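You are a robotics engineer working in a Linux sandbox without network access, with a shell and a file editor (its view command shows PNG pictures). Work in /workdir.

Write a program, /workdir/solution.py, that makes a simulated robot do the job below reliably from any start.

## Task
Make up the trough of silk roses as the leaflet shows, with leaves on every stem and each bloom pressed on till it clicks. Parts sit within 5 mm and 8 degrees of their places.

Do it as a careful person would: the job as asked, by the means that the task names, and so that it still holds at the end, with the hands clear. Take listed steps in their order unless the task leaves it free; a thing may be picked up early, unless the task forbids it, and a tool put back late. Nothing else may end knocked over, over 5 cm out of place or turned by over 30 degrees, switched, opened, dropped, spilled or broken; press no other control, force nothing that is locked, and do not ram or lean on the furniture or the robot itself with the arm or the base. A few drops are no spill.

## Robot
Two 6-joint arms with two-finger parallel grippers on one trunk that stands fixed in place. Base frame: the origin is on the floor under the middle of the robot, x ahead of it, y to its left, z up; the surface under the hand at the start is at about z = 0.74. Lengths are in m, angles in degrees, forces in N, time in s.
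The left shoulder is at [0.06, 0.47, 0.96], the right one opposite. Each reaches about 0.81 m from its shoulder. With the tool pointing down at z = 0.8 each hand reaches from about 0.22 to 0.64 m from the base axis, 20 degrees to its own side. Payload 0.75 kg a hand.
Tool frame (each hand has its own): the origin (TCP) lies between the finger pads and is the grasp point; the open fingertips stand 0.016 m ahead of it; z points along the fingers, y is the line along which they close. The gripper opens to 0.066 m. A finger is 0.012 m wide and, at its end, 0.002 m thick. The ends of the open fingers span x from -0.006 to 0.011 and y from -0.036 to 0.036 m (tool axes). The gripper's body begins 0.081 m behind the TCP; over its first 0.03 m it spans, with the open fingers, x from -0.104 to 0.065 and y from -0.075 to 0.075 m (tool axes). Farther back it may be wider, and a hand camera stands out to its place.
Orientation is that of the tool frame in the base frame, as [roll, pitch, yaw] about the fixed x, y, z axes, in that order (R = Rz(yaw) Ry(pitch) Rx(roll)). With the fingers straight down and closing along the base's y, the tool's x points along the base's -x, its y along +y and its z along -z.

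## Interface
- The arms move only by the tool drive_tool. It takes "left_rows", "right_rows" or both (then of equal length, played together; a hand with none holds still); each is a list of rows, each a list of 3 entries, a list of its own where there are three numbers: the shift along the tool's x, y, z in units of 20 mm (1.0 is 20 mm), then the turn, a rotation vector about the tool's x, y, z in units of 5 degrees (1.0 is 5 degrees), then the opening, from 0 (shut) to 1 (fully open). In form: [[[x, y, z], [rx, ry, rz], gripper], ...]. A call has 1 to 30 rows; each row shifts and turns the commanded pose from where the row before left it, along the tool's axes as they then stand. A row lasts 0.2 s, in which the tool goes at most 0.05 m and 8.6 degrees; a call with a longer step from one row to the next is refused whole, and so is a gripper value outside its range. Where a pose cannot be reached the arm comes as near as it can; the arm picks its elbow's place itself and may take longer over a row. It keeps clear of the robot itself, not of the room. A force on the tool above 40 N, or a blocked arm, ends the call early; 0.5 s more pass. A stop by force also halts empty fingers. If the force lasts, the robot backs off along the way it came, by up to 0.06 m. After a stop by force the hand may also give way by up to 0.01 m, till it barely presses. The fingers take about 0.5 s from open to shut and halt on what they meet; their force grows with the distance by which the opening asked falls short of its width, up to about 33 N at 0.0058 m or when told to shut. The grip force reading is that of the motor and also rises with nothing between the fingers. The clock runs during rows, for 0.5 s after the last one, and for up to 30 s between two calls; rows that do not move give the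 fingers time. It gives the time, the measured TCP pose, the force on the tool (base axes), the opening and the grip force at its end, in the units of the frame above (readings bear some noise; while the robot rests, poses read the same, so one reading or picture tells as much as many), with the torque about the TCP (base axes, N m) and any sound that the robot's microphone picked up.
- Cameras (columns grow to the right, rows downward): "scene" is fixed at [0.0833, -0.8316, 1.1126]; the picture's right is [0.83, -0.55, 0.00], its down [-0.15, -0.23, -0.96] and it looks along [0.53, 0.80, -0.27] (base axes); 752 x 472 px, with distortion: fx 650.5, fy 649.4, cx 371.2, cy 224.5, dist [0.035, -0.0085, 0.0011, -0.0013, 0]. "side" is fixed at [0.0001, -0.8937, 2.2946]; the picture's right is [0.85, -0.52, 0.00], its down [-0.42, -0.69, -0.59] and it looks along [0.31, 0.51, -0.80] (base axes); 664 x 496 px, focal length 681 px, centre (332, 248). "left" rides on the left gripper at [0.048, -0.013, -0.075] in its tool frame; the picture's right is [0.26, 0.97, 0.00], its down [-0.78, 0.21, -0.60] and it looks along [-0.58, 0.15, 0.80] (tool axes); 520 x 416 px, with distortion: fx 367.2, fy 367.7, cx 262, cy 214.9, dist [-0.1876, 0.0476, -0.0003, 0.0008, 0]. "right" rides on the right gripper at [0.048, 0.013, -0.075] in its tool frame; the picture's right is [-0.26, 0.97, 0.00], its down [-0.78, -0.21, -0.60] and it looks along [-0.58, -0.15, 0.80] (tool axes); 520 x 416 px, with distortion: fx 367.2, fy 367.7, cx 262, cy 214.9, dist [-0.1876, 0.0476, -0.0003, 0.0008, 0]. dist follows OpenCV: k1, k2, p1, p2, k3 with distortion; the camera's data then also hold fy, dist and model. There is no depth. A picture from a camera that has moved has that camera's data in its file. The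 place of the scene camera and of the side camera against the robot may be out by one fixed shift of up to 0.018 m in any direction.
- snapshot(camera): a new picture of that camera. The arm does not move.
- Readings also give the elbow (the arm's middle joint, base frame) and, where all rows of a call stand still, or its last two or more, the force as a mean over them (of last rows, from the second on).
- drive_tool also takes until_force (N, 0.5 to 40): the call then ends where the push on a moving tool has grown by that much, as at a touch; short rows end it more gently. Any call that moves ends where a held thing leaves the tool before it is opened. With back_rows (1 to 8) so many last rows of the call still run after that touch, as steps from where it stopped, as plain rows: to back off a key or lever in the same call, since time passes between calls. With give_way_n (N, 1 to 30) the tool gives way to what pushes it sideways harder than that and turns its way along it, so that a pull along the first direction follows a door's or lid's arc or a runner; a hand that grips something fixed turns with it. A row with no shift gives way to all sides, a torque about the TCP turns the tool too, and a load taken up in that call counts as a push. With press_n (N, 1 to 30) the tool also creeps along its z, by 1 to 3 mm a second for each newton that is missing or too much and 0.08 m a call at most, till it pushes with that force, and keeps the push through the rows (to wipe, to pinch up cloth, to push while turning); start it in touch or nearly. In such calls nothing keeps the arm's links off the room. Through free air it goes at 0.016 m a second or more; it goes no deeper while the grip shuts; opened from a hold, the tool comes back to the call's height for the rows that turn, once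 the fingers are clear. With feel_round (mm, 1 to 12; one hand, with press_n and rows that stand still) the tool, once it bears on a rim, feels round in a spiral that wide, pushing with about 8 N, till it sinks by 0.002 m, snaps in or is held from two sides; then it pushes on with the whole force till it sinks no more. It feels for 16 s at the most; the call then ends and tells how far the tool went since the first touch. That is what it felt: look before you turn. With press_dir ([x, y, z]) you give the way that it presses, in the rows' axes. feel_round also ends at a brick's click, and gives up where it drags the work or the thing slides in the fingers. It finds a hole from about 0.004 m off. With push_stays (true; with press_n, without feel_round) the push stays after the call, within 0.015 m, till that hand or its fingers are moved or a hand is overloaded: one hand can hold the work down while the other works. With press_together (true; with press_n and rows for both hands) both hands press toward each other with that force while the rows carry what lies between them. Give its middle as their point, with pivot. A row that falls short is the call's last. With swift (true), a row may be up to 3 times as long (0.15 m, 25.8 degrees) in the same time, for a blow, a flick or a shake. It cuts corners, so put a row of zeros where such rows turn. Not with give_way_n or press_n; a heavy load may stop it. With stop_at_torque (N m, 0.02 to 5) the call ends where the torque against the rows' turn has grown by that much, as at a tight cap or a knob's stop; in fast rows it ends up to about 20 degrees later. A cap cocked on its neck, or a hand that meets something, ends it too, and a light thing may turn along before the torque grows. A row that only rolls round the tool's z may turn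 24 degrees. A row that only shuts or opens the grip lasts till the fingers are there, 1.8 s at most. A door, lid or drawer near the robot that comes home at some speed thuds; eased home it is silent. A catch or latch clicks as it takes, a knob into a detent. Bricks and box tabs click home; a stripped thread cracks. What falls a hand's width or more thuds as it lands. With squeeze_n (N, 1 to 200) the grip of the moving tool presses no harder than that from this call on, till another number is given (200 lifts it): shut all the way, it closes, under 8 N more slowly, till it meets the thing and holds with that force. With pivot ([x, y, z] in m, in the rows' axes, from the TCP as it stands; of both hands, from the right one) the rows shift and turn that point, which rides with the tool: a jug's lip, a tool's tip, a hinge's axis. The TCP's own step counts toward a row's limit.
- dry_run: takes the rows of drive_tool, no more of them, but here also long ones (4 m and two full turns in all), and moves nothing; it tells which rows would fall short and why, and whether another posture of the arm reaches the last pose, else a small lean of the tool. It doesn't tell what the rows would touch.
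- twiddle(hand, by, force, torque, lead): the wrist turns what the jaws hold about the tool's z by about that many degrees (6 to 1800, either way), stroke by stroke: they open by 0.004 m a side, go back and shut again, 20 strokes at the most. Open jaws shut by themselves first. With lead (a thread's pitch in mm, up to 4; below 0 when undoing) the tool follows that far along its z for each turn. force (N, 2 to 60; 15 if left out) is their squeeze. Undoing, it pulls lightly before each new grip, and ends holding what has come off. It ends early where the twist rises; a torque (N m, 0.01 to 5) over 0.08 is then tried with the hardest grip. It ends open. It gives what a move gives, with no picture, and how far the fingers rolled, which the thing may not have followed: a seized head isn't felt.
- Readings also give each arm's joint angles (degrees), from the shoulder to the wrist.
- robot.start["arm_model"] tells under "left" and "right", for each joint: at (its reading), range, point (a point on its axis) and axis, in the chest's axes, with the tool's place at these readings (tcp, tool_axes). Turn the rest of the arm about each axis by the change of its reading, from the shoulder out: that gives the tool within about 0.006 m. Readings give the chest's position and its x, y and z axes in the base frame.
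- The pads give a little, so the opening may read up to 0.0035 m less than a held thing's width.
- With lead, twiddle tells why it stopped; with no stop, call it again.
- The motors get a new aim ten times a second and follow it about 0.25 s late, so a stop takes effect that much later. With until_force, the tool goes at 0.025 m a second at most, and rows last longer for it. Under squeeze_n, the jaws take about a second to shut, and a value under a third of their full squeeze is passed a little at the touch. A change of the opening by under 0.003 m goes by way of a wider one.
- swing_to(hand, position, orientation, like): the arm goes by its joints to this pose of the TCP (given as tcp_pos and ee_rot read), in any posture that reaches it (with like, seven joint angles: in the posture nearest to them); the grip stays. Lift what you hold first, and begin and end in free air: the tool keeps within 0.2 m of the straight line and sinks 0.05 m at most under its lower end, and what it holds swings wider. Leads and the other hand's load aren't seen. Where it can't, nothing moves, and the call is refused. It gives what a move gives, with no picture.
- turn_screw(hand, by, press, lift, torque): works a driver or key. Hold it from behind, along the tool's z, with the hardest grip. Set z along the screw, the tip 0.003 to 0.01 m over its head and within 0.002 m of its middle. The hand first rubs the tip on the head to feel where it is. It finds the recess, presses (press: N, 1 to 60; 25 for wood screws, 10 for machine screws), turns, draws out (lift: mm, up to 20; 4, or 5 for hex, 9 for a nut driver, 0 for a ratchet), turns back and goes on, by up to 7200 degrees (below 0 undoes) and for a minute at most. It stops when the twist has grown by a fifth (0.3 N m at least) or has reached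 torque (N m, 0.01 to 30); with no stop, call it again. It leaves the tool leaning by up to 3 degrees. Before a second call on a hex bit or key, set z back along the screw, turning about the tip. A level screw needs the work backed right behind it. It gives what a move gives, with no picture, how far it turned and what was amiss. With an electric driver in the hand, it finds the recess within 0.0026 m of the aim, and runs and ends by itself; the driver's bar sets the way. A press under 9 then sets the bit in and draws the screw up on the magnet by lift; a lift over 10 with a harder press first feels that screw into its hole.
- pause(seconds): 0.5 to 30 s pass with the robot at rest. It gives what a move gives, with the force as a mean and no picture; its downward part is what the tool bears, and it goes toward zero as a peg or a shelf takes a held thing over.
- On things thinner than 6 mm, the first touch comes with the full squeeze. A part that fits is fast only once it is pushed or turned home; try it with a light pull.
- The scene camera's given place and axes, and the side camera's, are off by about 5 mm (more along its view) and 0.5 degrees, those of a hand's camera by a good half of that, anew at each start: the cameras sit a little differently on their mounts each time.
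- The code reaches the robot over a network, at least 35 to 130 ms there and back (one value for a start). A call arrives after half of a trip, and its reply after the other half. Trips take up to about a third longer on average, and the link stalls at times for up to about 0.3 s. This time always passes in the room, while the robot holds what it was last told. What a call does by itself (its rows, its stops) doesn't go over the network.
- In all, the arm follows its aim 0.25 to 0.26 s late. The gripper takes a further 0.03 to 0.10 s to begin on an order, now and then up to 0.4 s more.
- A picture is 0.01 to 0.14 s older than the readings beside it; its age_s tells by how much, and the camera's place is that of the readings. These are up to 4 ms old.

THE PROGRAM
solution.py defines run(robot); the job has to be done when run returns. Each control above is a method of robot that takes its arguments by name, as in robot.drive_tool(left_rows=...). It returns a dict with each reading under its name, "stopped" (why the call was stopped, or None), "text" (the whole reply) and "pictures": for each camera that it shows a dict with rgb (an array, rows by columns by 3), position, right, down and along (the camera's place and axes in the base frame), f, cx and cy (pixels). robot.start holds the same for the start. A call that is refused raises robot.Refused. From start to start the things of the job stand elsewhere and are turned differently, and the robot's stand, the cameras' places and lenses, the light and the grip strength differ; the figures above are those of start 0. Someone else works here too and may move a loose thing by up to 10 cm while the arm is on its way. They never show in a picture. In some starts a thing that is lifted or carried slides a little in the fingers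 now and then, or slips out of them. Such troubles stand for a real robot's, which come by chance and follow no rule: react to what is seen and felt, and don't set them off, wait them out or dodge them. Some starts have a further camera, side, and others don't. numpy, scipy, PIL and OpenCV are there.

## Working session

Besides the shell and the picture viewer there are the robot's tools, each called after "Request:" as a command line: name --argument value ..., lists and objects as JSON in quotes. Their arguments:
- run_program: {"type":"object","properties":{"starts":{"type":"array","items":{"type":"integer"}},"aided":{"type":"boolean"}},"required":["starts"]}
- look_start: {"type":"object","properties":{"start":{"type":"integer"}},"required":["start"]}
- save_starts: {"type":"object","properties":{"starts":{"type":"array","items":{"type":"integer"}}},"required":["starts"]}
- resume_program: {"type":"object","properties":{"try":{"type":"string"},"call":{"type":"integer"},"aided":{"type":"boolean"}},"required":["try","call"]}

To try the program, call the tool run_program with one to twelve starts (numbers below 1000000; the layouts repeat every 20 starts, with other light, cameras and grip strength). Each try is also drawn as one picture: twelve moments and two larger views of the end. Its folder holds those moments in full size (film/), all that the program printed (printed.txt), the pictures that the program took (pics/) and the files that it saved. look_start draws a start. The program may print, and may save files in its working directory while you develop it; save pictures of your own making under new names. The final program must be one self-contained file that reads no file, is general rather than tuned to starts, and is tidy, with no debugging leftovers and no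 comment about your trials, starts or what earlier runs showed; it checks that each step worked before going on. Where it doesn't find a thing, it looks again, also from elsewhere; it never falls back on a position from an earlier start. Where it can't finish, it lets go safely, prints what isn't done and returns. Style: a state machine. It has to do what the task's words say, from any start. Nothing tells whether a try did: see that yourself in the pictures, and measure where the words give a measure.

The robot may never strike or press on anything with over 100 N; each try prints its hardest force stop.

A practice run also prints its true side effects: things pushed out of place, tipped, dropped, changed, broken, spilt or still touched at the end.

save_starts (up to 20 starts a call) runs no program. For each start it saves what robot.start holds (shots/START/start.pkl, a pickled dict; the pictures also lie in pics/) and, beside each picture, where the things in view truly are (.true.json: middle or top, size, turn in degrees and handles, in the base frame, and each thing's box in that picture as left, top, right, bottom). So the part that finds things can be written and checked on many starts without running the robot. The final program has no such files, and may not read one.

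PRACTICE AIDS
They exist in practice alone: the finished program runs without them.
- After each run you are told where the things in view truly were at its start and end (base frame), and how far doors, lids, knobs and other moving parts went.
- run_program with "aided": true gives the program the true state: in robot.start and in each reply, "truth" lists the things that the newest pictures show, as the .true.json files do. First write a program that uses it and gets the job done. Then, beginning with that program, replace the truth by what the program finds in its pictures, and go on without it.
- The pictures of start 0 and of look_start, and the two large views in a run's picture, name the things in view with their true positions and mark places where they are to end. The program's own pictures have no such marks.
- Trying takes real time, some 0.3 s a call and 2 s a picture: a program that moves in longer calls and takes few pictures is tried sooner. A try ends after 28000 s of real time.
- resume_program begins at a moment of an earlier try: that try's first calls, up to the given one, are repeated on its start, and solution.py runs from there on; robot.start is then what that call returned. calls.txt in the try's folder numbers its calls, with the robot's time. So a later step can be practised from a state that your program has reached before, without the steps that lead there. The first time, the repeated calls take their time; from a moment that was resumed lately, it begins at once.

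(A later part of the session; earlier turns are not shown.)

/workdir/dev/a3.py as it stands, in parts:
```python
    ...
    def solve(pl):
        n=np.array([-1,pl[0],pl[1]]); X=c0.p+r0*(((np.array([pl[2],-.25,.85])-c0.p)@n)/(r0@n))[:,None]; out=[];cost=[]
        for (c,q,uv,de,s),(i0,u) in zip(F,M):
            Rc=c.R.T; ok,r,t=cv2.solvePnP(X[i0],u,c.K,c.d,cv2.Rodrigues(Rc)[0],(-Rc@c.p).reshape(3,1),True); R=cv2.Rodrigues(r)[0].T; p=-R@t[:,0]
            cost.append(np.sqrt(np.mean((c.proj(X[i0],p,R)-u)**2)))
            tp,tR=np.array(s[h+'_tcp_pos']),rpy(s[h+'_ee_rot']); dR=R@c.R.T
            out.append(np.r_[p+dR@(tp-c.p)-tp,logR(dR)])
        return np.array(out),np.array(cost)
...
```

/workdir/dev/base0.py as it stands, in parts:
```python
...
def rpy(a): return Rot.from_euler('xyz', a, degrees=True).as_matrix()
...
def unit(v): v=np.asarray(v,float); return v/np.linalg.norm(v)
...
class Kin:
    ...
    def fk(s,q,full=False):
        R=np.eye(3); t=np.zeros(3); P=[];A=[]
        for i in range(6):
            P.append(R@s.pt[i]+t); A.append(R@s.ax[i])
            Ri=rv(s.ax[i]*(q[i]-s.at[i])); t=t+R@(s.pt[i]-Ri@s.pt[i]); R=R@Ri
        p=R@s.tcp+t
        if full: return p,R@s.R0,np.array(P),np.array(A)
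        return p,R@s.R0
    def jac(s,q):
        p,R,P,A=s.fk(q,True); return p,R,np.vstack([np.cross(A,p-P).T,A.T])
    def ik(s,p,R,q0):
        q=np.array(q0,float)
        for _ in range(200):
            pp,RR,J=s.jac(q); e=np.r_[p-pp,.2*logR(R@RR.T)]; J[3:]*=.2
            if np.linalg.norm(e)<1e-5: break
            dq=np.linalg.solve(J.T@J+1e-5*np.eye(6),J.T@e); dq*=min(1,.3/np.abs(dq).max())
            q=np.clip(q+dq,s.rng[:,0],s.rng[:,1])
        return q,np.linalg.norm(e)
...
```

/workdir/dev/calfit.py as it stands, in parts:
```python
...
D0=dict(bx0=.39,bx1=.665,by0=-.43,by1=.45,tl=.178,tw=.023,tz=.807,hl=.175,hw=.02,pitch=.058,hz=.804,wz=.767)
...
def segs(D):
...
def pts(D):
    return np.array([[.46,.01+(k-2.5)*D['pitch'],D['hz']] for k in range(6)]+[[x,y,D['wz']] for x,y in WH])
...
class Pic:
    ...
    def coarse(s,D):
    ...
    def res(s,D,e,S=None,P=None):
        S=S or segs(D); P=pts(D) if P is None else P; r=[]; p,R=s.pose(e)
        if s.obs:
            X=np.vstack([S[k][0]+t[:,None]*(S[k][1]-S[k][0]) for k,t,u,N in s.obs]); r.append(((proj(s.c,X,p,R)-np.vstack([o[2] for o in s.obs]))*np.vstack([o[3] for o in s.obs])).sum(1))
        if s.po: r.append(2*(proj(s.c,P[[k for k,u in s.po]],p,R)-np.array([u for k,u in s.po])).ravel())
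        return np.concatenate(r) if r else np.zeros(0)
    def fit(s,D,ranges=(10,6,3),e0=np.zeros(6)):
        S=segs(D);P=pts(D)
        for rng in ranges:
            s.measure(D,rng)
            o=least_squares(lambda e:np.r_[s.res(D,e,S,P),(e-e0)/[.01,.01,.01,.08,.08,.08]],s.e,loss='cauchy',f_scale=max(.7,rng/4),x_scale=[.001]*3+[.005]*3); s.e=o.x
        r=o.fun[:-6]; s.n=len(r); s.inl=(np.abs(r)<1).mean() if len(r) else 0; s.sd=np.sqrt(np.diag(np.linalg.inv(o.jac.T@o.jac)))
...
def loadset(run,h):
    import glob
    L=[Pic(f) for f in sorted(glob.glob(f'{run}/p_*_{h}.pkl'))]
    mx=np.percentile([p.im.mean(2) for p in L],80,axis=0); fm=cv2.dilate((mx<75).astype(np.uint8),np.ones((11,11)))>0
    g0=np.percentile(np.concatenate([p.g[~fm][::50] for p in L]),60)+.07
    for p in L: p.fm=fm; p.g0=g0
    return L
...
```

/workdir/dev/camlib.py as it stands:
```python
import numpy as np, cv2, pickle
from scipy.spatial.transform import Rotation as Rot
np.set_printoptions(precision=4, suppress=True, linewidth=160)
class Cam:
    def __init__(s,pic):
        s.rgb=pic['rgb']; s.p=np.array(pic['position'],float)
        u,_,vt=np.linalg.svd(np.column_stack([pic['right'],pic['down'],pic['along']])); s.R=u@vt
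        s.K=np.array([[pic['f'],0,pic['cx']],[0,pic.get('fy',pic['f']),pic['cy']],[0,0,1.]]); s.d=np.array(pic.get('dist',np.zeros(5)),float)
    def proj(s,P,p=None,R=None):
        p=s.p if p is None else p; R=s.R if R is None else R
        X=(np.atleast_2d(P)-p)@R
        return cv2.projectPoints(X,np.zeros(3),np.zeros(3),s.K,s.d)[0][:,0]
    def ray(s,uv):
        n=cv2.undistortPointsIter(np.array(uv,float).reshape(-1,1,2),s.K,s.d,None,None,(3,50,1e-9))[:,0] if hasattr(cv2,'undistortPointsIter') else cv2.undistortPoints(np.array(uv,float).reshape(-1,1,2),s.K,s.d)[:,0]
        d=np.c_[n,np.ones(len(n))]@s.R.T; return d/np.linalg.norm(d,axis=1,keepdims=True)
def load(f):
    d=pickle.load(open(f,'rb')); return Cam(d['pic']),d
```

View /workdir/tmp/a.png

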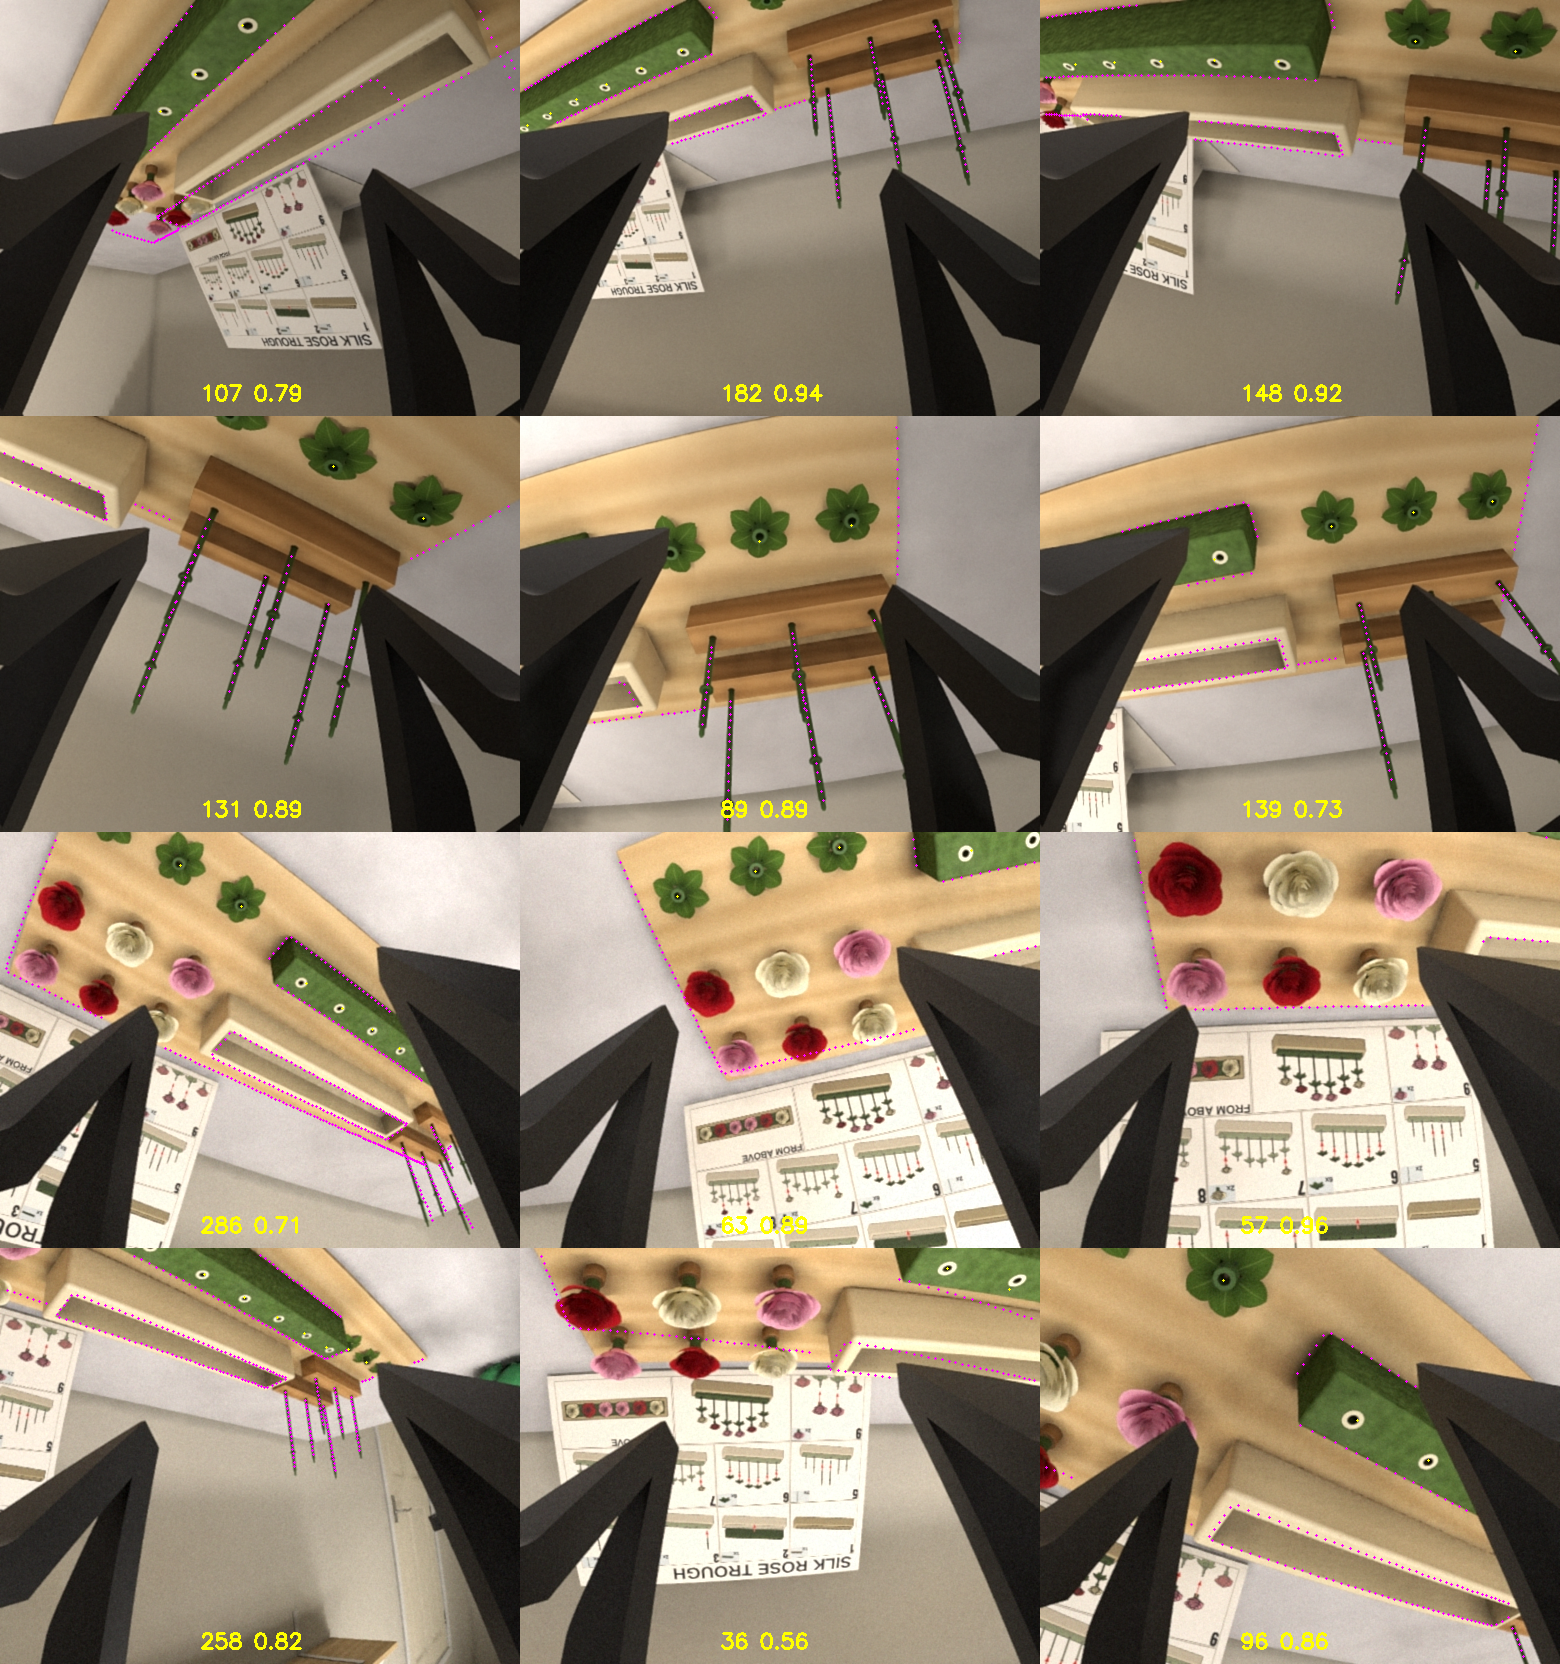

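```bash
cd /workdir; cat > dev/cal2.py <<'EOF'
from calfit import *
import json
def joint(L,D,keys,it=4):
    for _ in range(it):
        A=np.zeros((len(keys),)*2); b=np.zeros(len(keys)); S=segs(D);P=pts(D); st=[]
        Ds=[{**D,k:D.get(k,0)+1e-5} for k in keys]; Ss=[(segs(d),pts(d)) for d in Ds]
        for p in L:
            r=p.res(D,p.e,S,P); w=1/np.sqrt(1+(r/.7)**2)
            Jd=np.array([(p.res(D,p.e,*s)-r)/1e-5 for s in Ss]).T*w[:,None]; Je=np.array([(p.res(D,p.e+1e-6*np.eye(6)[i],S,P)-r)/1e-6 for i in range(6)]).T*w[:,None]; r=r*w
            pr=np.diag(1/np.array([.02]*3+[.1]*3)**2); H=np.linalg.inv(Je.T@Je+pr); ge=Je.T@r+pr@p.e; B=Jd.T@Je
            A+=Jd.T@Jd-B@H@B.T; b+=Jd.T@r-B@H@ge; st.append((H,ge,B))
        lam=np.array([1e7 if k[0]=='s' or '_' in k else 1e3 for k in keys]); cur=np.array([D.get(k,0) if l>1e4 else 0 for k,l in zip(keys,lam)])
        d=-np.linalg.solve(A+np.diag(lam),b+lam*cur)
        for k,x in zip(keys,d): D[k]=D.get(k,0)+x
        for p,(H,ge,B) in zip(L,st): p.e=p.e-H@(ge+B.T@d)
if __name__=='__main__':
    D=dict(D0); D.update(tw=.021,tl=.176,bx1=.67)
    L=loadset('runs/004_start0','left')+loadset('runs/004_start0','right')
    for p in L: p.coarse(D); p.fit(D)
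    keys=['bx1','by0','by1','tl','tw','tz','hl','hw','pitch','hz']+[f'{a}{k}' for k in range(6) for a in('sx','sy','bx_','by_')]
    for it in range(3):
        G=[p for p in L if p.inl>.7 and p.n>80 and np.abs(p.e[:3]).max()<.025]; joint(G,D,keys)
        print(len(G),{k:round(D[k],4) for k in keys[:10]})
        for p in L: p.fit(D,(6,3))
    json.dump(D,open('dev/D.json','w'))
    for p in L:
        if p.inl>.8 and p.sd[:3].max()<.0012: print(p.h[0],p.f[-13:-9],'q',np.degrees(p.q).round(0),'dp',(p.e[:3]*1e3).round(1),'dr',np.degrees(p.e[3:]).round(1),p.n,round(p.inl,2))
EOF
time python3 dev/cal2.py
```

```text
60 {'bx1': np.float64(0.6818), 'by0': np.float64(-0.4299), 'by1': np.float64(0.449), 'tl': np.float64(0.176), 'tw': np.float64(0.021), 'tz': np.float64(0.8068), 'hl': np.float64(0.1745), 'hw': np.float64(0.0192), 'pitch': np.float64(0.0592), 'hz': np.float64(0.8027)}
69 {'bx1': np.float64(0.6844), 'by0': np.float64(-0.4294), 'by1': np.float64(0.449), 'tl': np.float64(0.176), 'tw': np.float64(0.0211), 'tz': np.float64(0.807), 'hl': np.float64(0.1743), 'hw': np.float64(0.0189), 'pitch': np.float64(0.0599), 'hz': np.float64(0.8031)}
69 {'bx1': np.float64(0.6845), 'by0': np.float64(-0.4294), 'by1': np.float64(0.449), 'tl': np.float64(0.176), 'tw': np.float64(0.0211), 'tz': np.float64(0.807), 'hl': np.float64(0.1743), 'hw': np.float64(0.0189), 'pitch': np.float64(0.0599), 'hz': np.float64(0.8031)}
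l p_02 q [ 44. -15. 140. -32.  19.  47.] dp [-7.5 -6.5  1.4] dr [-1.4 -1.5  0.5] 175 0.97
l p_03 q [ 38.  -6. 135. -46.  28.  85.] dp [ -5.2 -11.1   3.7] dr [-1.1 -2.6  0.5] 140 0.96
l p_04 q [ 20.   4. 103.   0.  73.  -7.] dp [-0.9  2.2  2.4] dr [ 3.4 -3.   3.3] 145 0.95
l p_05 q [38.  5. 96. -2. 75. 10.] dp [-0.7  0.3  2.5] dr [ 2.4 -3.7  3.6] 193 1.0
l p_06 q [ 21.  -7. 123.   3.  46.  15.] dp [-3.7 -0.5  1.5] dr [ 1.6 -1.9  2.4] 127 0.91
l p_07 q [ 25.  -5. 121.  28.  33. -48.] dp [-6.6  0.2 -3.2] dr [ 0.8 -0.3  1.8] 178 1.0
l p_08 q [ 53. -20. 130.  -8.  30. -12.] dp [-4.1 -0.8  1.5] dr [-1.  -1.2  1.4] 192 0.96
l p_09 q [46.  6. 91. -3. 70. 33.] dp [-2.6 -2.2  1.5] dr [ 1.3 -3.6  3.9] 208 1.0
l p_10 q [35. 45. 54. -2. 77. 32.] dp [-1.7 -4.1  0.8] dr [ 3.1 -3.9  4.3] 64 1.0
l p_12 q [ 46. -26. 136. -10.  35.  21.] dp [-4.5 -1.5  1.1] dr [-0.7 -2.   1.8] 203 0.91
l p_13 q [ 36. -14. 130.  -4.  44.  33.] dp [-2.9 -2.1  2.2] dr [ 0.9 -2.5  2.4] 158 0.91
l p_14 q [ 37. -19. 136.  10.  22. -36.] dp [-5.4 -1.2 -0.1] dr [-0.5 -0.8  1.1] 204 0.99
l p_15 q [ 27.  -4. 121. -19.  43.  53.] dp [-3.2 -5.6  4.4] dr [ 0.5 -3.1  1.8] 109 0.99
l p_16 q [32. -0. 89.  4. 78.  4.] dp [-2.9  1.1  0.5] dr [ 2.2 -2.7  4.5] 271 0.98
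l p_17 q [ 48. -15. 129. -15.  45.  47.] dp [-3.3 -4.4  2.6] dr [-0.1 -3.2  2.2] 162 0.82
l p_18 q [ 35.   2.  95.   1.  74. -12.] dp [-1.   1.6  1. ] dr [ 2.1 -3.2  3.8] 245 0.99
l p_19 q [39. 11. 94. -1. 56. 18.] dp [-4.1 -1.8  0.9] dr [ 1.  -2.8  3.1] 163 1.0
l p_20 q [ 43.   8.  94.   2.  64. -28.] dp [-0.7  1.3  0.6] dr [ 1.2 -2.9  3.3] 290 0.96
l p_21 q [ 27. -14. 122.   1.  57. -20.] dp [-1.   2.8  1.7] dr [ 1.8 -2.5  3. ] 181 1.0
l p_22 q [ 10.  10.  77.   1.  93. -31.] dp [-2.3  3.3  1.5] dr [ 3.5 -2.3  4.7] 180 0.98
l p_23 q [36. 12. 84. -1. 82. 33.] dp [-1.6 -1.6  2.1] dr [ 2.9 -3.8  4. ] 172 1.0
l p_24 q [ 18.  -1.  94.   1.  80. -19.] dp [-2.5  3.7  1.6] dr [ 2.8 -2.7  4.2] 174 0.99
l p_26 q [  3. -31. 152.  52.  36. -95.] dp [-8.3  3.  -5.8] dr [0.8 1.4 1.3] 208 0.98
l p_27 q [ 18. -18. 141.  20.  33. -12.] dp [-5.6  0.4 -1.1] dr [ 1.1 -0.8  1.9] 143 0.92
l p_28 q [ 18.   8. 103.   1.  70.  30.] dp [-1.5  0.3  2.6] dr [ 3.7 -2.6  3.1] 90 1.0
l p_29 q [ 16.  -6. 109.  -0.  68.  12.] dp [-2.3  1.6  2.2] dr [ 2.8 -2.5  3.5] 106 0.98
l p_30 q [37. 34. 67. -4. 66. 18.] dp [-3.1 -3.7  1.4] dr [ 1.7 -3.4  3.7] 100 1.0
l p_31 q [ 26.   8.  88.   9.  64. -41.] dp [-2.9  1.4 -0.4] dr [ 1.8 -1.8  3.7] 257 0.99
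l p_32 q [ 27. -27. 138.  -6.  30.  19.] dp [-5.1 -3.2  1.5] dr [-0.2 -1.8  1.7] 162 0.99
l p_33 q [ 36.   6. 103.  16.  36. -48.] dp [-5.9 -0.8 -2.1] dr [ 0.5 -0.9  2.1] 200 0.95
l p_34 q [ 21.  -0. 122.  -7.  39.   9.] dp [-3.3 -3.2  3. ] dr [ 1.  -2.3  1.9] 103 0.91
l p_35 q [38. 17. 91. -0. 69. -9.] dp [-0.5  0.3  1.8] dr [ 2.3 -3.7  3.1] 143 0.94
l p_36 q [ 24.  35.  43.  -1. 106.  -2.] dp [-1.7 -1.4  3.8] dr [ 3.7 -3.2  5.2] 137 0.98
l p_37 q [ 27.   2. 110.   0.  59. -16.] dp [-1.6  1.3  1.6] dr [ 2.1 -2.8  2.9] 140 0.98
l p_38 q [36. 36. 72. -0. 56. -4.] dp [-4.1 -2.4  2.8] dr [ 1.2 -2.6  2.7] 107 1.0
l p_40 q [41. 26. 70. -0. 86. -8.] dp [-0.9 -0.8  1.4] dr [ 2.7 -4.2  4.1] 239 1.0
l p_41 q [50.  2. 92. -9. 61.  0.] dp [-3.3 -0.9  2.2] dr [-0.3 -3.   3.4] 249 1.0
l p_42 q [ 26.  -4. 121.  10.  44. -34.] dp [-2.5  1.9 -0.1] dr [ 1.3 -1.5  2.2] 168 0.95
l p_43 q [ 56.  -1. 137. -59.  23.  91.] dp [-9.3 -9.2  1.9] dr [-2.  -1.5 -0. ] 143 1.0
r _00_ q [ 29.  -4.  93.   3.  86. -23.] dp [-2.7 -0.2 -1.7] dr [ 1.  -1.2  0.1] 357 0.99
r _03_ q [ 40. -23. 129.  19.  35. -34.] dp [-1.2 -1.8 -0.7] dr [ 0.8 -1.  -0.3] 268 0.99
r _05_ q [ 36.  22.  91.   0.  63. -11.] dp [-1.7 -0.2 -1.6] dr [ 0.9 -1.2  0.1] 136 0.99
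r _06_ q [ 12.   9.  93.   0.  76. -17.] dp [-2.5  0.6 -2.3] dr [ 0.6 -1.6  0.1] 77 0.95
r _07_ q [ 13.  -4. 108.   3.  71. -15.] dp [-1.8  0.2 -2.8] dr [ 0.7 -1.5  0. ] 102 0.91
r _09_ q [ 28. -13. 129.  23.  39. -66.] dp [-0.4 -2.9 -0.9] dr [ 0.8 -1.  -0.3] 307 0.99
r _11_ q [ 24.   2. 105.  13.  54. -17.] dp [-2.1 -0.5 -1.9] dr [ 0.7 -1.5 -0.2] 170 0.99
r _12_ q [26. 10. 91. -0. 75.  3.] dp [-2.9  0.7 -1.4] dr [ 0.6 -1.4  0. ] 117 0.97
r _13_ q [ 34. -16. 131.   7.  39.  -5.] dp [-1.6 -0.9 -0.2] dr [ 0.6 -1.1 -0.1] 147 0.99
r _16_ q [ 42. -13. 127. -21.  38.  33.] dp [-2.7  0.9 -1.3] dr [ 0.5 -0.9  0.1] 106 0.93
r _18_ q [ 19.   2. 112.   1.  60. -25.] dp [-2.1 -0.4 -1.7] dr [ 0.8 -1.4  0.1] 102 0.96
r _19_ q [ 40.  -4. 108.  24.  47. -59.] dp [-0.5 -3.1 -1.1] dr [ 1.1 -0.8 -0.2] 297 0.94
r _21_ q [ 12.   3. 116.   4.  55. -36.] dp [-1.3 -0.2 -2.3] dr [ 0.7 -1.5 -0.1] 98 0.95
r _23_ q [37.  3. 91. -0. 80.  3.] dp [-3.   0.5 -0.9] dr [ 0.8 -1.1  0.1] 197 0.98
r _24_ q [ 45. -16. 122.  16.  38.  -9.] dp [-1.8 -1.2 -0.7] dr [ 0.8 -1.  -0.3] 289 0.98
r _25_ q [ 37.  12.  75.  10.  74. -49.] dp [-1.8 -1.5 -1.4] dr [ 1.2 -1.   0.1] 351 0.93
r _27_ q [ 46.  13. 107. -17.  33.  11.] dp [-1.8 -0.4 -1.1] dr [ 0.8 -0.9  0.1] 152 0.99
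r _30_ q [ 39.  12.  96.   8.  60. -26.] dp [-1.4 -0.7 -1.6] dr [ 1.  -1.  -0.1] 264 0.98
r _31_ q [ 28.   4.  93.   1.  84. -26.] dp [-2.4 -0.1 -2.1] dr [ 1.  -1.2  0.1] 319 1.0
r _33_ q [26. 27. 88.  1. 68. -4.] dp [-1.4 -0.3 -0.2] dr [ 0.7 -1.1  0.1] 47 0.96
r _41_ q [ 56.  -5. 132. -57.  18.  83.] dp [-3.8 -0.  -2.8] dr [ 0.5 -0.5  0.3] 211 0.96
r _42_ q [32.  2. 99. -6. 57. -6.] dp [-3.3 -0.4 -1.7] dr [ 0.8 -1.3  0.1] 129 0.95
r _43_ q [ 46. -16. 124. -12.  54.  35.] dp [-2.9  1.1 -1.7] dr [ 0.5 -0.9  0.1] 126 0.97
r _44_ q [ 18. -26. 153.  -2.  19.  16.] dp [-1.4 -0.  -2. ] dr [ 0.3 -1.5 -0.2] 77 1.0
real	0m47.349s
user	0m46.985s
sys	0m0.504s
```

```bash
cd /workdir; cat > dev/cal3.py <<'EOF'
from calfit import *
import json
D=json.load(open('dev/D.json')); st=int(sys.argv[1]); out={}
for h in('left','right'):
    L=loadset(f'runs/004_start{st}',h); R=[]
    for p in L:
        p.coarse(D); p.fit(D,(10,6,3,2))
        r=p.res(D,p.e)
        if len(r)<30: continue
        J=np.array([(p.res(D,p.e+1e-6*np.eye(6)[i])-r)/1e-6 for i in range(6)]).T/np.sqrt(1+(r/.7)**2)[:,None]
        R.append(dict(e=p.e,H=J.T@J,q=p.q,tp=p.tp,tR=p.tR,inl=p.inl,n=p.n,sd=p.sd,f=p.f))
    out[h]=R
pickle.dump(out,open(f'tmp/cal{st}.pkl','wb'))
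EOF
(python3 dev/cal3.py 0; python3 dev/cal3.py 1) & (python3 dev/cal3.py 2; python3 dev/cal3.py 3); wait
cat > dev/cal4.py <<'EOF'
from calfit import *
def hat(v): return np.array([[0,-v[2],v[1]],[v[2],0,-v[0]],[-v[1],v[0],0]])
def feats(kin,r,names):
    q=kin.ik(r['tp'],r['tR'],r['q'])[0]; p,R,P,A=kin.fk(q,True); J=kin.jac(q)[2]; F=[]
    m=[0,.8,.7,.4,.3,.6]; C=[P[1],(P[1]+P[2])/2,(P[2]+P[3])/2,(P[3]+P[4])/2,(P[4]+P[5])/2,p-.11*R[:,2]]
    tau=np.array([sum(m[k]*np.cross(C[k]-P[j],[0,0,-9.8])@A[j] for k in range(j,6)) for j in range(6)])
    Z=np.zeros((3,3))
    for n in names:
        if n=='off': F.append(J)
        if n=='gain': F.append(J*q)
        if n=='grav': F.append((J*tau)[:,1:5]*.3)
        if n=='tool': F.append(np.block([[R*.2,Z],[Z,R]]))
        if n=='base': F.append(np.block([[np.eye(3)*.2,-hat(p-P[1])],[Z,np.eye(3)]]))
        if n=='rotoff': F.append(np.vstack([np.zeros((3,6)),J[3:]]))
        if n=='posoff': F.append(np.vstack([J[:3],np.zeros((3,6))]))
        if n=='rotgrav': F.append((np.vstack([np.zeros((3,6)),J[3:]])*tau)[:,1:5]*.3)
        if n=='sin': F+= [J*np.sin(q),J*np.cos(q)]
        if n=='sin2': F+= [J*np.sin(2*q),J*np.cos(2*q)]
        if n=='len': F.append(np.vstack([np.array([unit(P[2]-P[1]),unit(P[4]-P[2])]).T*.2,np.zeros((3,2))]))
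        if n=='axes':
            for j in range(6):
                a=unit(np.cross(A[j],A[(j+1)%6] if j in(0,2,3,4) else (P[2]-P[1] if j==1 else R[:,0]))); 
                F.append(np.array([np.r_[np.cross(b,p-P[j]),b] for b in(a,np.cross(A[j],a))]).T)
    return np.hstack(F)
def fit(R,kin,names):
    F=[feats(kin,r,names) for r in R]; W=[np.linalg.inv(np.linalg.inv(r['H']+1e-6*np.eye(6))*1+np.diag([.0003]*3+[.001]*3)**2) for r in R]; w=np.ones(len(R))
    for _ in range(10):
        x=np.linalg.solve(sum(k*f.T@a@f for f,a,k in zip(F,W,w))+np.eye(F[0].shape[1])/.05**2,sum(k*f.T@a@r['e'] for f,a,r,k in zip(F,W,R,w)))
        E=np.array([r['e']-f@x for f,r in zip(F,R)]); c=np.array([e@a@e for e,a in zip(E,W)]); w=1/(1+c/max(10,np.median(c)))
    return x,E,c
if __name__=='__main__':
  for st in range(4):
    start=pickle.load(open(f'shots/{st}/start.pkl','rb')); cal=pickle.load(open(f'tmp/cal{st}.pkl','rb'))
    for h in cal:
        kin=Kin(start,h); R=[r for r in cal[h] if r['inl']>.85 and r['sd'][:3].max()<.0015 and np.abs(r['e'][:3]).max()<.025]; s=f'{st} {h[0]} {len(R)} '
        for names in(['tool'],['off','tool'],['off','tool','grav'],['off','tool','gain'],['rotoff','posoff','tool'],['off','tool','grav','base'],['off','tool','axes'],['off','tool','sin']):
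            x,E,c=fit(R,kin,names); s+=f' | {np.median(np.linalg.norm(E[:,:3],axis=1))*1e3:.1f} {np.degrees(np.median(np.linalg.norm(E[:,3:],axis=1))):.2f}'
        print(s)
        x,E,c=fit(R,kin,['off','tool','grav']); print('     off',np.degrees(x[:6]).round(1),'tool',(x[6:9]*200).round(1),np.degrees(x[9:12]).round(1),np.degrees(x[12:]*.3).round(2))
EOF
python3 dev/cal4.py
```

```text
0 l 39  | 2.9 2.07 | 1.4 0.25 | 1.2 0.26 | 1.3 0.25 | 1.1 0.19 | 0.6 0.11 | 1.0 0.17 | 1.2 0.24
     off [ 1.6 -0.3  0.6 -4.  -1.   2.9] tool [ 3.7 -1.2 -2. ] [-0.4 -0.6 -2.9] [ 0.01 -0.09  0.37  0.49]
0 r 23  | 1.4 0.31 | 1.1 0.15 | 1.0 0.15 | 1.1 0.14 | 1.1 0.15 | 1.0 0.13 | 1.0 0.16 | 1.1 0.13
     off [-0.1 -0.8  0.4  0.4 -1.  -0.2] tool [1.7 1.1 1.6] [ 0.3 -0.6 -0.2] [0.04 0.08 0.26 0.53]
1 l 36  | 2.8 1.77 | 1.3 0.20 | 1.0 0.20 | 1.1 0.21 | 1.2 0.16 | 0.5 0.10 | 0.9 0.14 | 1.1 0.21
     off [ 1.1  0.7 -0.5 -3.8  0.3 -0.4] tool [-0.1  1.1  5.3] [-0.2 -0.5  0.4] [-0.04  0.07  0.15  0.27]
1 r 22  | 1.9 0.45 | 1.7 0.23 | 1.5 0.22 | 1.5 0.21 | 1.4 0.16 | 0.9 0.15 | 1.5 0.16 | 1.6 0.21
     off [-0.2  0.3 -0.8  0.1  1.4 -1.6] tool [-0.6  2.4  2. ] [-0.2  0.  -1.6] [-0.02  0.06  0.12  0.52]
2 l 42  | 1.7 0.87 | 1.2 0.17 | 1.1 0.17 | 1.2 0.17 | 1.1 0.17 | 0.7 0.13 | 1.0 0.14 | 1.1 0.16
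     off [-0.8 -0.1  0.   1.9  0.   0.2] tool [ 2.9  0.2 -3. ] [-0.3 -0.1 -0.2] [-0.01  0.07  0.11  0.27]
2 r 24  | 2.4 0.87 | 2.3 0.16 | 1.5 0.16 | 1.4 0.20 | 2.2 0.13 | 0.8 0.12 | 1.3 0.13 | 1.4 0.21
     off [-0.1 -1.9  1.5  1.3 -1.3  0. ] tool [ 4.  -2.2  0.8] [ 0.2 -0.6  0. ] [ 0.09 -0.1   0.15  0.41]
3 l 39  | 2.2 0.83 | 1.6 0.18 | 1.4 0.21 | 1.2 0.19 | 1.5 0.16 | 0.7 0.14 | 1.3 0.18 | 1.1 0.18
     off [-0.3 -0.9  0.4  1.7 -0.8  1.8] tool [-0.3 -0.9  1. ] [-0.  -0.1 -1.8] [0.05 0.03 0.21 0.19]
3 r 25  | 1.6 0.39 | 1.3 0.16 | 1.0 0.14 | 1.1 0.16 | 1.2 0.12 | 0.9 0.12 | 1.1 0.15 | 1.1 0.15
     off [-0.   0.4 -0.8 -0.4  1.1  1. ] tool [-2.7 -2.6  4.4] [ 0.1 -0.   1. ] [-0.02  0.13 -0.03  0.4 ]
```

```bash
cd /workdir; cat > dev/cal5.py <<'EOF'
from cal4 import *
import cal4
for st in range(4):
    start=pickle.load(open(f'shots/{st}/start.pkl','rb')); cal=pickle.load(open(f'tmp/cal{st}.pkl','rb'))
    for h in cal:
        kin=Kin(start,h); R=[r for r in cal[h] if r['inl']>.85 and r['sd'][:3].max()<.0015 and np.abs(r['e'][:3]).max()<.025]; s=f'{st} {h[0]} {len(R)} '
        for names in(['off','tool','base'],['off','tool','base','grav'],['off','tool','base','len'],['off','tool','base','gain'],['off','tool','base','axes'],['off','tool','base','sin'],['off','tool','base','grav','len','axes','sin']):
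            x,E,c=fit(R,kin,names); s+=f' | {np.median(np.linalg.norm(E[:,:3],axis=1))*1e3:.2f} {np.degrees(np.median(np.linalg.norm(E[:,3:],axis=1))):.2f}'
        print(s)
        x,E,c=fit(R,kin,['off','tool','base','grav']); print('     off',np.degrees(x[:6]).round(1),'tool',(x[6:9]*200).round(1),np.degrees(x[9:12]).round(1),'base',(x[12:15]*200).round(1),np.degrees(x[15:18]).round(1),'grav',np.degrees(x[18:]*.3).round(2))
EOF
python3 dev/cal5.py
```

```text
0 l 39  | 0.62 0.13 | 0.60 0.11 | 0.62 0.12 | 0.61 0.12 | 0.55 0.12 | 0.61 0.11 | 0.57 0.10
     off [ 0.7  0.3  0.4 -3.9 -0.8  2.9] tool [ 3.3  0.4 -3.8] [-0.1 -0.4 -2.9] base [-2.5 -2.4 -3.7] [ 0.1 -0.8 -0.7] grav [ 0.01 -0.12  0.27  0.28]
0 r 23  | 0.99 0.14 | 0.97 0.13 | 0.88 0.13 | 0.94 0.12 | 0.81 0.15 | 0.91 0.14 | 0.82 0.13
     off [-0.  -0.3  0.5  0.4 -0.9 -0.2] tool [1.5 0.7 0.6] [ 0.2 -0.5 -0.2] base [-0.5 -0.7 -2.4] [ 0.1 -0.4 -0. ] grav [ 0.02  0.   -0.02  0.16]
1 l 36  | 0.51 0.11 | 0.47 0.10 | 0.49 0.11 | 0.47 0.10 | 0.47 0.11 | 0.48 0.10 | 0.47 0.09
     off [ 0.6  0.5  0.3 -3.7  0.4 -0.3] tool [0.3 1.8 3.5] [ 0.  -0.3  0.3] base [ 2.9 -1.5 -3.3] [ 0.1 -0.8 -0.6] grav [-0.   -0.01  0.07 -0.02]
1 r 22  | 0.85 0.16 | 0.94 0.15 | 0.86 0.16 | 0.99 0.15 | 0.86 0.13 | 0.95 0.15 | 0.85 0.13
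     off [ 0.1 -1.1  0.2  0.1  1.6 -1.5] tool [ 0.2  3.5 -0.5] [-0.  -0.  -1.5] base [ 6.3  0.3 -3.5] [0.1 0.4 0.1] grav [ 0.04 -0.02  0.06  0.17]
2 l 42  | 0.72 0.11 | 0.73 0.13 | 0.71 0.12 | 0.70 0.13 | 0.71 0.12 | 0.69 0.13 | 0.65 0.12
     off [-0.3  0.1  0.2  1.9  0.2  0.4] tool [ 2.8  0.1 -5.3] [-0.3 -0.  -0.4] base [ 2.1  1.6 -4.1] [-0.2 -0.5  0.3] grav [-0.    0.02 -0.04 -0.16]
2 r 24  | 0.81 0.12 | 0.81 0.12 | 0.76 0.11 | 0.80 0.12 | 0.67 0.11 | 0.81 0.12 | 0.71 0.12
     off [-0.1 -0.6 -0.1  1.3 -1.1 -0.1] tool [ 3.  -1.5 -2.5] [ 0.3 -0.5 -0.1] base [-5.3 -2.2 -3.7] [ 0.1  0.3 -0.1] grav [ 0.01 -0.02 -0.14  0.04]
3 l 39  | 0.69 0.14 | 0.69 0.14 | 0.72 0.14 | 0.64 0.12 | 0.65 0.13 | 0.65 0.13 | 0.70 0.12
     off [-0.3  0.4 -0.7  1.7 -0.4  1.7] tool [-1.5 -0.4 -2. ] [ 0.   0.2 -1.7] base [-5.5  0.7 -5.4] [-0.2 -0.4  0.3] grav [-0.    0.01 -0.1  -0.17]
3 r 25  | 0.89 0.12 | 0.92 0.12 | 0.84 0.12 | 0.88 0.12 | 0.79 0.10 | 0.86 0.13 | 0.87 0.12
     off [ 0.1 -0.6  0.4 -0.4  1.2  1.1] tool [-2.3 -2.4  3.6] [ 0.1 -0.   1.1] base [ 4.7  0.1 -2.5] [-0.1  0.   0.1] grav [ 0.02 -0.01 -0.11  0.  ]
```

```bash
cd /workdir; cat > dev/fr1.py <<'EOF'
import sys; sys.path.insert(0,'dev')
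from camlib import *
from base0 import Kin,rpy,logR
for st in range(4):
    start=pickle.load(open(f'shots/{st}/start.pkl','rb')); log=pickle.load(open(f'runs/004_start{st}/log.pkl','rb'))
    for h in('left','right'):
        kin=Kin(start,h); Q=[];C=[];T=[];E=[]
        for tag,s,cmd in log:
            if h=='right' and tag!='p': continue
            q0=np.radians(np.array(s[h+'_joint angles'])[[0,1,3,4,5,6]]); p=np.array(s[h+'_tcp_pos']); R=rpy(s[h+'_ee_rot'])
            E.append(np.linalg.norm(kin.fk(q0)[0]-p)); q=kin.ik(p,R,q0)[0]; Q.append(q); C.append(kin.ik(*cmd[h],q)[0])
            T.append(kin.jac(q)[2].T@np.r_[s.get(h+'_mean force',s[h+'_wrist_force']),s[h+'_moment']])
        Q,C,T=map(np.array,(Q,C,T)); O=np.degrees(C-Q)[1:]; T=T[1:]; dq=np.degrees(np.diff(Q,axis=0))
        print(st,h,'fk err max',np.round(max(E)*1e3,1),end=' ')
        for j in range(6):
            a=O[dq[:,j]>8,j]; b=O[dq[:,j]<-8,j]; k=np.polyfit(T[:,j],O[:,j],1)
            print(f'| {np.median(a):.2f}({np.std(a):.2f}) {np.median(b):.2f}({np.std(b):.2f})',end='')
        print('\n      deg/Nm,zero,res',[np.r_[np.polyfit(T[:,j],O[:,j],1),np.std(O[:,j]-np.polyval(np.polyfit(T[:,j],O[:,j],1),T[:,j]))].round(2).tolist() for j in range(6)])
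EOF
python3 dev/fr1.py
```

```text
0 left fk err max 0.9 | 0.06(0.31) -0.15(0.22)| 1.18(2.32) -0.47(0.62)| -0.31(0.41) -1.92(4.12)| 0.15(0.50) 0.29(0.69)| 0.95(2.79) -0.05(0.32)| -0.02(0.62) -0.33(0.48)
      deg/Nm,zero,res [[-0.01, -0.1, 0.23], [0.12, 0.61, 1.95], [-0.22, -1.42, 2.6], [-0.13, 0.18, 0.44], [0.24, 0.65, 1.75], [-1.71, -0.22, 0.45]]
0 right fk err max 1.0 | 0.44(0.22) 0.21(0.12)| 0.72(0.28) -0.92(0.41)| 0.04(0.31) -0.58(0.28)| -0.71(0.57) -0.64(0.49)| 0.38(0.31) -0.30(0.32)| 0.60(0.44) 0.34(0.58)
      deg/Nm,zero,res [[-0.34, 0.29, 0.2], [0.02, -0.21, 0.91], [-0.1, -0.26, 0.32], [-0.62, -0.76, 0.44], [0.07, 0.09, 0.39], [-3.4, 0.48, 0.49]]
1 left fk err max 0.8 | 0.01(0.23) -0.07(0.19)| 1.34(0.50) -0.31(0.39)| -0.72(0.49) -1.89(0.79)| -0.24(0.60) 0.00(0.81)| 0.99(0.48) 0.33(0.28)| 0.14(0.80) -0.05(0.62)
      deg/Nm,zero,res [[-0.11, -0.05, 0.23], [0.0, 0.58, 0.85], [-0.17, -1.31, 0.67], [-0.66, -0.23, 0.51], [0.14, 0.67, 0.41], [-0.58, 0.02, 0.62]]
1 right fk err max 0.8 | 0.32(0.21) 0.23(0.19)| 0.68(0.31) -0.96(0.41)| 0.22(0.19) -0.65(0.30)| -0.72(0.71) -0.56(0.35)| 0.18(0.24) -0.28(0.18)| 0.52(0.48) 0.33(0.60)
      deg/Nm,zero,res [[-0.11, 0.26, 0.18], [0.26, -0.51, 0.87], [-0.11, -0.21, 0.28], [-0.92, -0.63, 0.45], [0.06, 0.02, 0.3], [-2.98, 0.44, 0.5]]
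2 left fk err max 1.0 | -0.14(0.41) -0.11(0.36)| 1.69(0.62) -0.23(0.58)| -1.08(0.77) -2.69(1.11)| 0.15(0.69) -0.06(0.89)| 1.14(0.70) 0.27(0.55)| 0.11(0.90) -0.19(0.76)
      deg/Nm,zero,res [[0.08, -0.15, 0.32], [0.02, 0.92, 0.97], [-0.21, -1.77, 1.04], [-0.49, 0.08, 0.53], [0.18, 0.7, 0.64], [-1.71, -0.09, 0.66]]
2 right fk err max 0.9 | 0.60(0.23) 0.27(0.19)| 0.80(0.30) -0.60(0.52)| -0.05(0.24) -0.85(0.33)| -0.84(0.69) -0.57(0.38)| 0.36(0.21) -0.12(0.30)| 0.52(0.45) 0.45(0.62)
      deg/Nm,zero,res [[-0.31, 0.38, 0.21], [0.24, -0.14, 0.78], [-0.12, -0.42, 0.26], [-0.53, -0.83, 0.47], [0.06, 0.12, 0.33], [-5.38, 0.5, 0.46]]
3 left fk err max 1.0 | -0.18(0.28) -0.47(0.26)| 0.72(0.62) -0.99(0.70)| -0.85(0.46) -2.05(1.02)| 1.44(0.69) 1.13(0.54)| 0.90(0.58) 0.14(0.34)| -0.79(0.55) -0.74(0.68)
      deg/Nm,zero,res [[-0.15, -0.36, 0.22], [0.04, -0.13, 0.88], [-0.18, -1.37, 0.74], [-0.37, 1.11, 0.45], [0.15, 0.48, 0.49], [-1.55, -0.7, 0.58]]
3 right fk err max 1.0 | 0.49(0.13) 0.32(0.19)| 0.72(0.30) -1.16(0.43)| 0.23(0.18) -0.75(0.41)| -0.94(0.41) -1.15(0.42)| 0.20(0.27) -0.35(0.30)| 0.72(0.50) 0.48(0.51)
      deg/Nm,zero,res [[-0.12, 0.41, 0.22], [0.22, -0.51, 0.91], [-0.14, -0.26, 0.33], [-0.44, -1.13, 0.41], [0.09, 0.0, 0.33], [0.5, 0.71, 0.5]]
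```

```bash
cd /workdir; grep left runs/004_start1/log.txt | sed 's/ \+/ /g; s/ w 0.0[0-9]*//; s/stop None//' | cut -d' ' -f2,7-40 | sed 's/\([0-9]\.[0-9]\)[0-9]\+/\1/g' | awk 'NR%3==0' | cut -c1-150; grep -c "stop None" runs/004_start*/log.txt; wc -l runs/004_start*/log.txt; python3 - <<'EOF'
import pickle
log=pickle.load(open('/workdir/runs/004_start0/log.pkl','rb'))
seen=set()
for tag,s,c in log:
    for l in s['text'].split('\n'):
        k=l.split(':')[0]
        if k not in seen: seen.add(k); print(l)
EOF
```

```text
t=8.1 0.9] err [ 2.4 -0.3 5.2 ] rot [-0.3 -0.5 0.1] F [0.7, 0.1, 6.5] q [44.4, -15.5, 0.0, 140.0, -30.4, 19.0, 45.7] 
t=16.2 0.9] err [-0.3 1.6 1.3] rot [-0.5 -0.2 0.2] F [-9.1, 7.8, -4.8] q [37.7, 5.3, 0.0, 96.5, -1.2, 74.5, 9.9] 
t=24.0 1.0] err [ 2.4 -0.2 -2.1] rot [ 0.1 -0.0 0.3] F [7.7, -7.8, 0.5] q [52.4, -20.1, 0.0, 129.7, -7.5, 30.5, -11.9] 
t=29.7 1.0] err [-5.8 -0.0 -3.1 ] rot [ 0.2 0.4 -0.3] F [-7.5, 4.9, -2.6] q [35.4, 52.0, 0.0, 14.9, -2.0, 109.3, 31.2] 
t=36.4 1.0 ] err [ -3.1 -0.9 -15. ] rot [0.8 1.4 0.1] F [16.7, -12.3, 4.4] q [34.5, 28.4, 0.0, 61.3, 3.8, 75.4, -15.4] 
t=42.3 1.0] err [-1.9 0.2 -2.6 ] rot [0.0 0.1 0.0] F [5.9, -6.5, 3.7] q [46.0, -27.4, 0.0, 131.3, -8.2, 41.9, 19.1] 
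t=49.3 0.9] err [-3.6 0.2 -3.5] rot [ 0.2 0.1 -0.3] F [6.9, -7.4, 1.2] q [37.2, -19.5, 0.0, 136.1, 10.3, 21.6, -37.2] 
t=57.7 0.9] err [-3.1 0.6 -3.9] rot [ 0.2 0.3 -0.1] F [6.8, -8.0, 2.1] q [48.0, -15.2, 0.0, 129.0, -14.9, 45.0, 46.3] 
t=66.5 0.9] err [ -4.0 2.3 -13.5] rot [1.0 1.1 0.3] F [1.3, -0.2, -7.9] q [43.3, 8.4, 0.0, 93.6, 2.2, 63.4, -28.0] 
t=72.1 1.0] err [-6.1 -0.3 0.1 ] rot [-0.9 -0.0 -0.0] F [-11.6, 0.8, -4.1] q [10.4, 9.6, 0.0, 85.3, 1.1, 84.2, -31.3] 
t=79.1 1.0] err [-0.7 -0.0 -6.6] rot [-0.2 0.6 0.0] F [11.2, -5.2, 2.9] q [17.9, -1.0, 0.0, 94.4, 1.2, 79.9, -18.9] 
t=87.7 0.9] err [-4.3 0.6 -0.0] rot [-0.6 -0.5 0.0] F [-8.2, 3.8, -2.1] q [18.8, -18.3, 0.0, 141.1, 20.1, 31.8, -12.6] 
t=93.5 1.0] err [ -4.2 0.4 -10.3 ] rot [-0.3 1.1 -0.1] F [1.2, -0.9, -6.4] q [16.3, -6.6, 0.0, 107.6, 0.2, 70.7, 11.9] 
t=100.0 1.0] err [ -3.9 2.3 -11.8 ] rot [0.4 0.8 0.4] F [-5.9, 4.6, -5.5] q [36.7, 33.5, 0.0, 51.5, -3.9, 83.6, 17.5] 
t=104.8 1.0] err [-2.1 0.9 -4.6 ] rot [-0.1 0.6 0.1] F [9.6, -4.5, 2.7] q [25.7, 7.9, 0.0, 91.4, 9.6, 60.8, -41.7] 
t=111.9 0.9] err [-4.7 3.9 1.6] rot [-0.3 -0.2 0.3] F [-8.9, 6.6, -3.9] q [36.3, 5.5, 0.0, 103.1, 16.5, 36.0, -47.9] 
t=119.0 1.0] err [ -2.4 1.0 -13.7 ] rot [0.7 0.9 0.2] F [0.7, 0.2, -6.8] q [38.4, 15.6, 0.0, 79.5, 0.1, 83.9, -9.4] 
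t=123.6 1.0] err [-3.3 -0.9 -2.4 ] rot [-0.2 0.3 -0.2 ] F [9.6, -5.7, 6.0] q [24.0, 35.0, 0.0, 46.3, -0.5, 103.1, -2.3] 
t=129.3 1.0] err [ -2.8 1.2 -11.8 ] rot [0.2 1.1 0.3] F [1.5, -0.7, -6.2] q [26.7, -0.4, 0.0, 100.9, 0.4, 71.1, -15.3] 
t=135.0 1.0 ] err [ -2.2 -0.1 -19. ] rot [0.5 1.2 0.1] F [-1.4, 0.8, -5.8] q [36.2, 33.6, 0.0, 53.0, 0.0, 79.2, -4.4] 
t=138.7 1.0 ] err [-3.7 -0.1 1. ] rot [-0.5 -0.2 0.3] F [-18.5, 12.5, -8.6] q [35.1, 37.5, 0.0, 41.3, 0.0, 95.1, -18.5] 
t=145.2 1.0] err [-2.3 0.2 -8.7] rot [0.5 0.5 0.1] F [9.4, -10.3, 3.8] q [50.0, 1.1, 0.0, 92.9, -8.4, 60.6, -0.1] 
t=151.8 1.0] err [-3.0 0.9 -9.3 ] rot [0.7 0.2 0.2] F [2.6, -1.4, -6.9] q [56.9, -15.2, 0.0, 122.9, -28.0, 45.9, 55.1] 
runs/004_start0/log.txt:116
runs/004_start1/log.txt:116
runs/004_start2/log.txt:116
runs/004_start3/log.txt:116
  116 runs/004_start0/log.txt
  116 runs/004_start1/log.txt
  116 runs/004_start2/log.txt
  116 runs/004_start3/log.txt
  464 total
t: 3.2
left_tcp_pos: [0.4175, 0.1751, 0.9601]
left_ee_rot: [171.1, 33.2, 110.1]
left_wrist_force: [-0.6, 1.3, 4.0]
left_mean force: [0.68, 0.01, 4.69]
left_moment: [0.22, 0.29, -0.15]
left_gripper_width: 0.0661
left_grip_force: 0.1
left_joint angles: [35.0, 4.9, 0.0, 110.5, 19.3, 33.4, -45.5]
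left_elbow: [0.1291, 0.4211, 1.254]
right_tcp_pos: [0.3664, -0.2841, 1.0705]
right_ee_rot: [179.0, 6.1, -127.8]
right_wrist_force: [11.2, 6.8, 4.6]
right_mean force: [10.88, 6.65, 4.61]
right_moment: [-0.24, 0.08, -0.01]
right_gripper_width: 0.0661
right_grip_force: 0.0
right_joint angles: [29.4, -3.7, 0.0, 92.6, 3.3, 85.9, -23.0]
right_elbow: [0.0948, -0.4499, 1.2631]
left joints allow a turn about the tool's z of: [130.0, -220.0]
right joints allow a turn about the tool's z of: [190.0, -150.0]
chest position: [0.0, 0.0, 0.96]
chest axes: [[1.0, 0.0, 0.0], [0.0, 1.0, 0.0], [0.0, 0.0, 1.0]]
left hand out of reach, approached as far as the arm can: row 6 (row 6: the arm is stretched; short by 0.004 m and 0.0 degrees)
```

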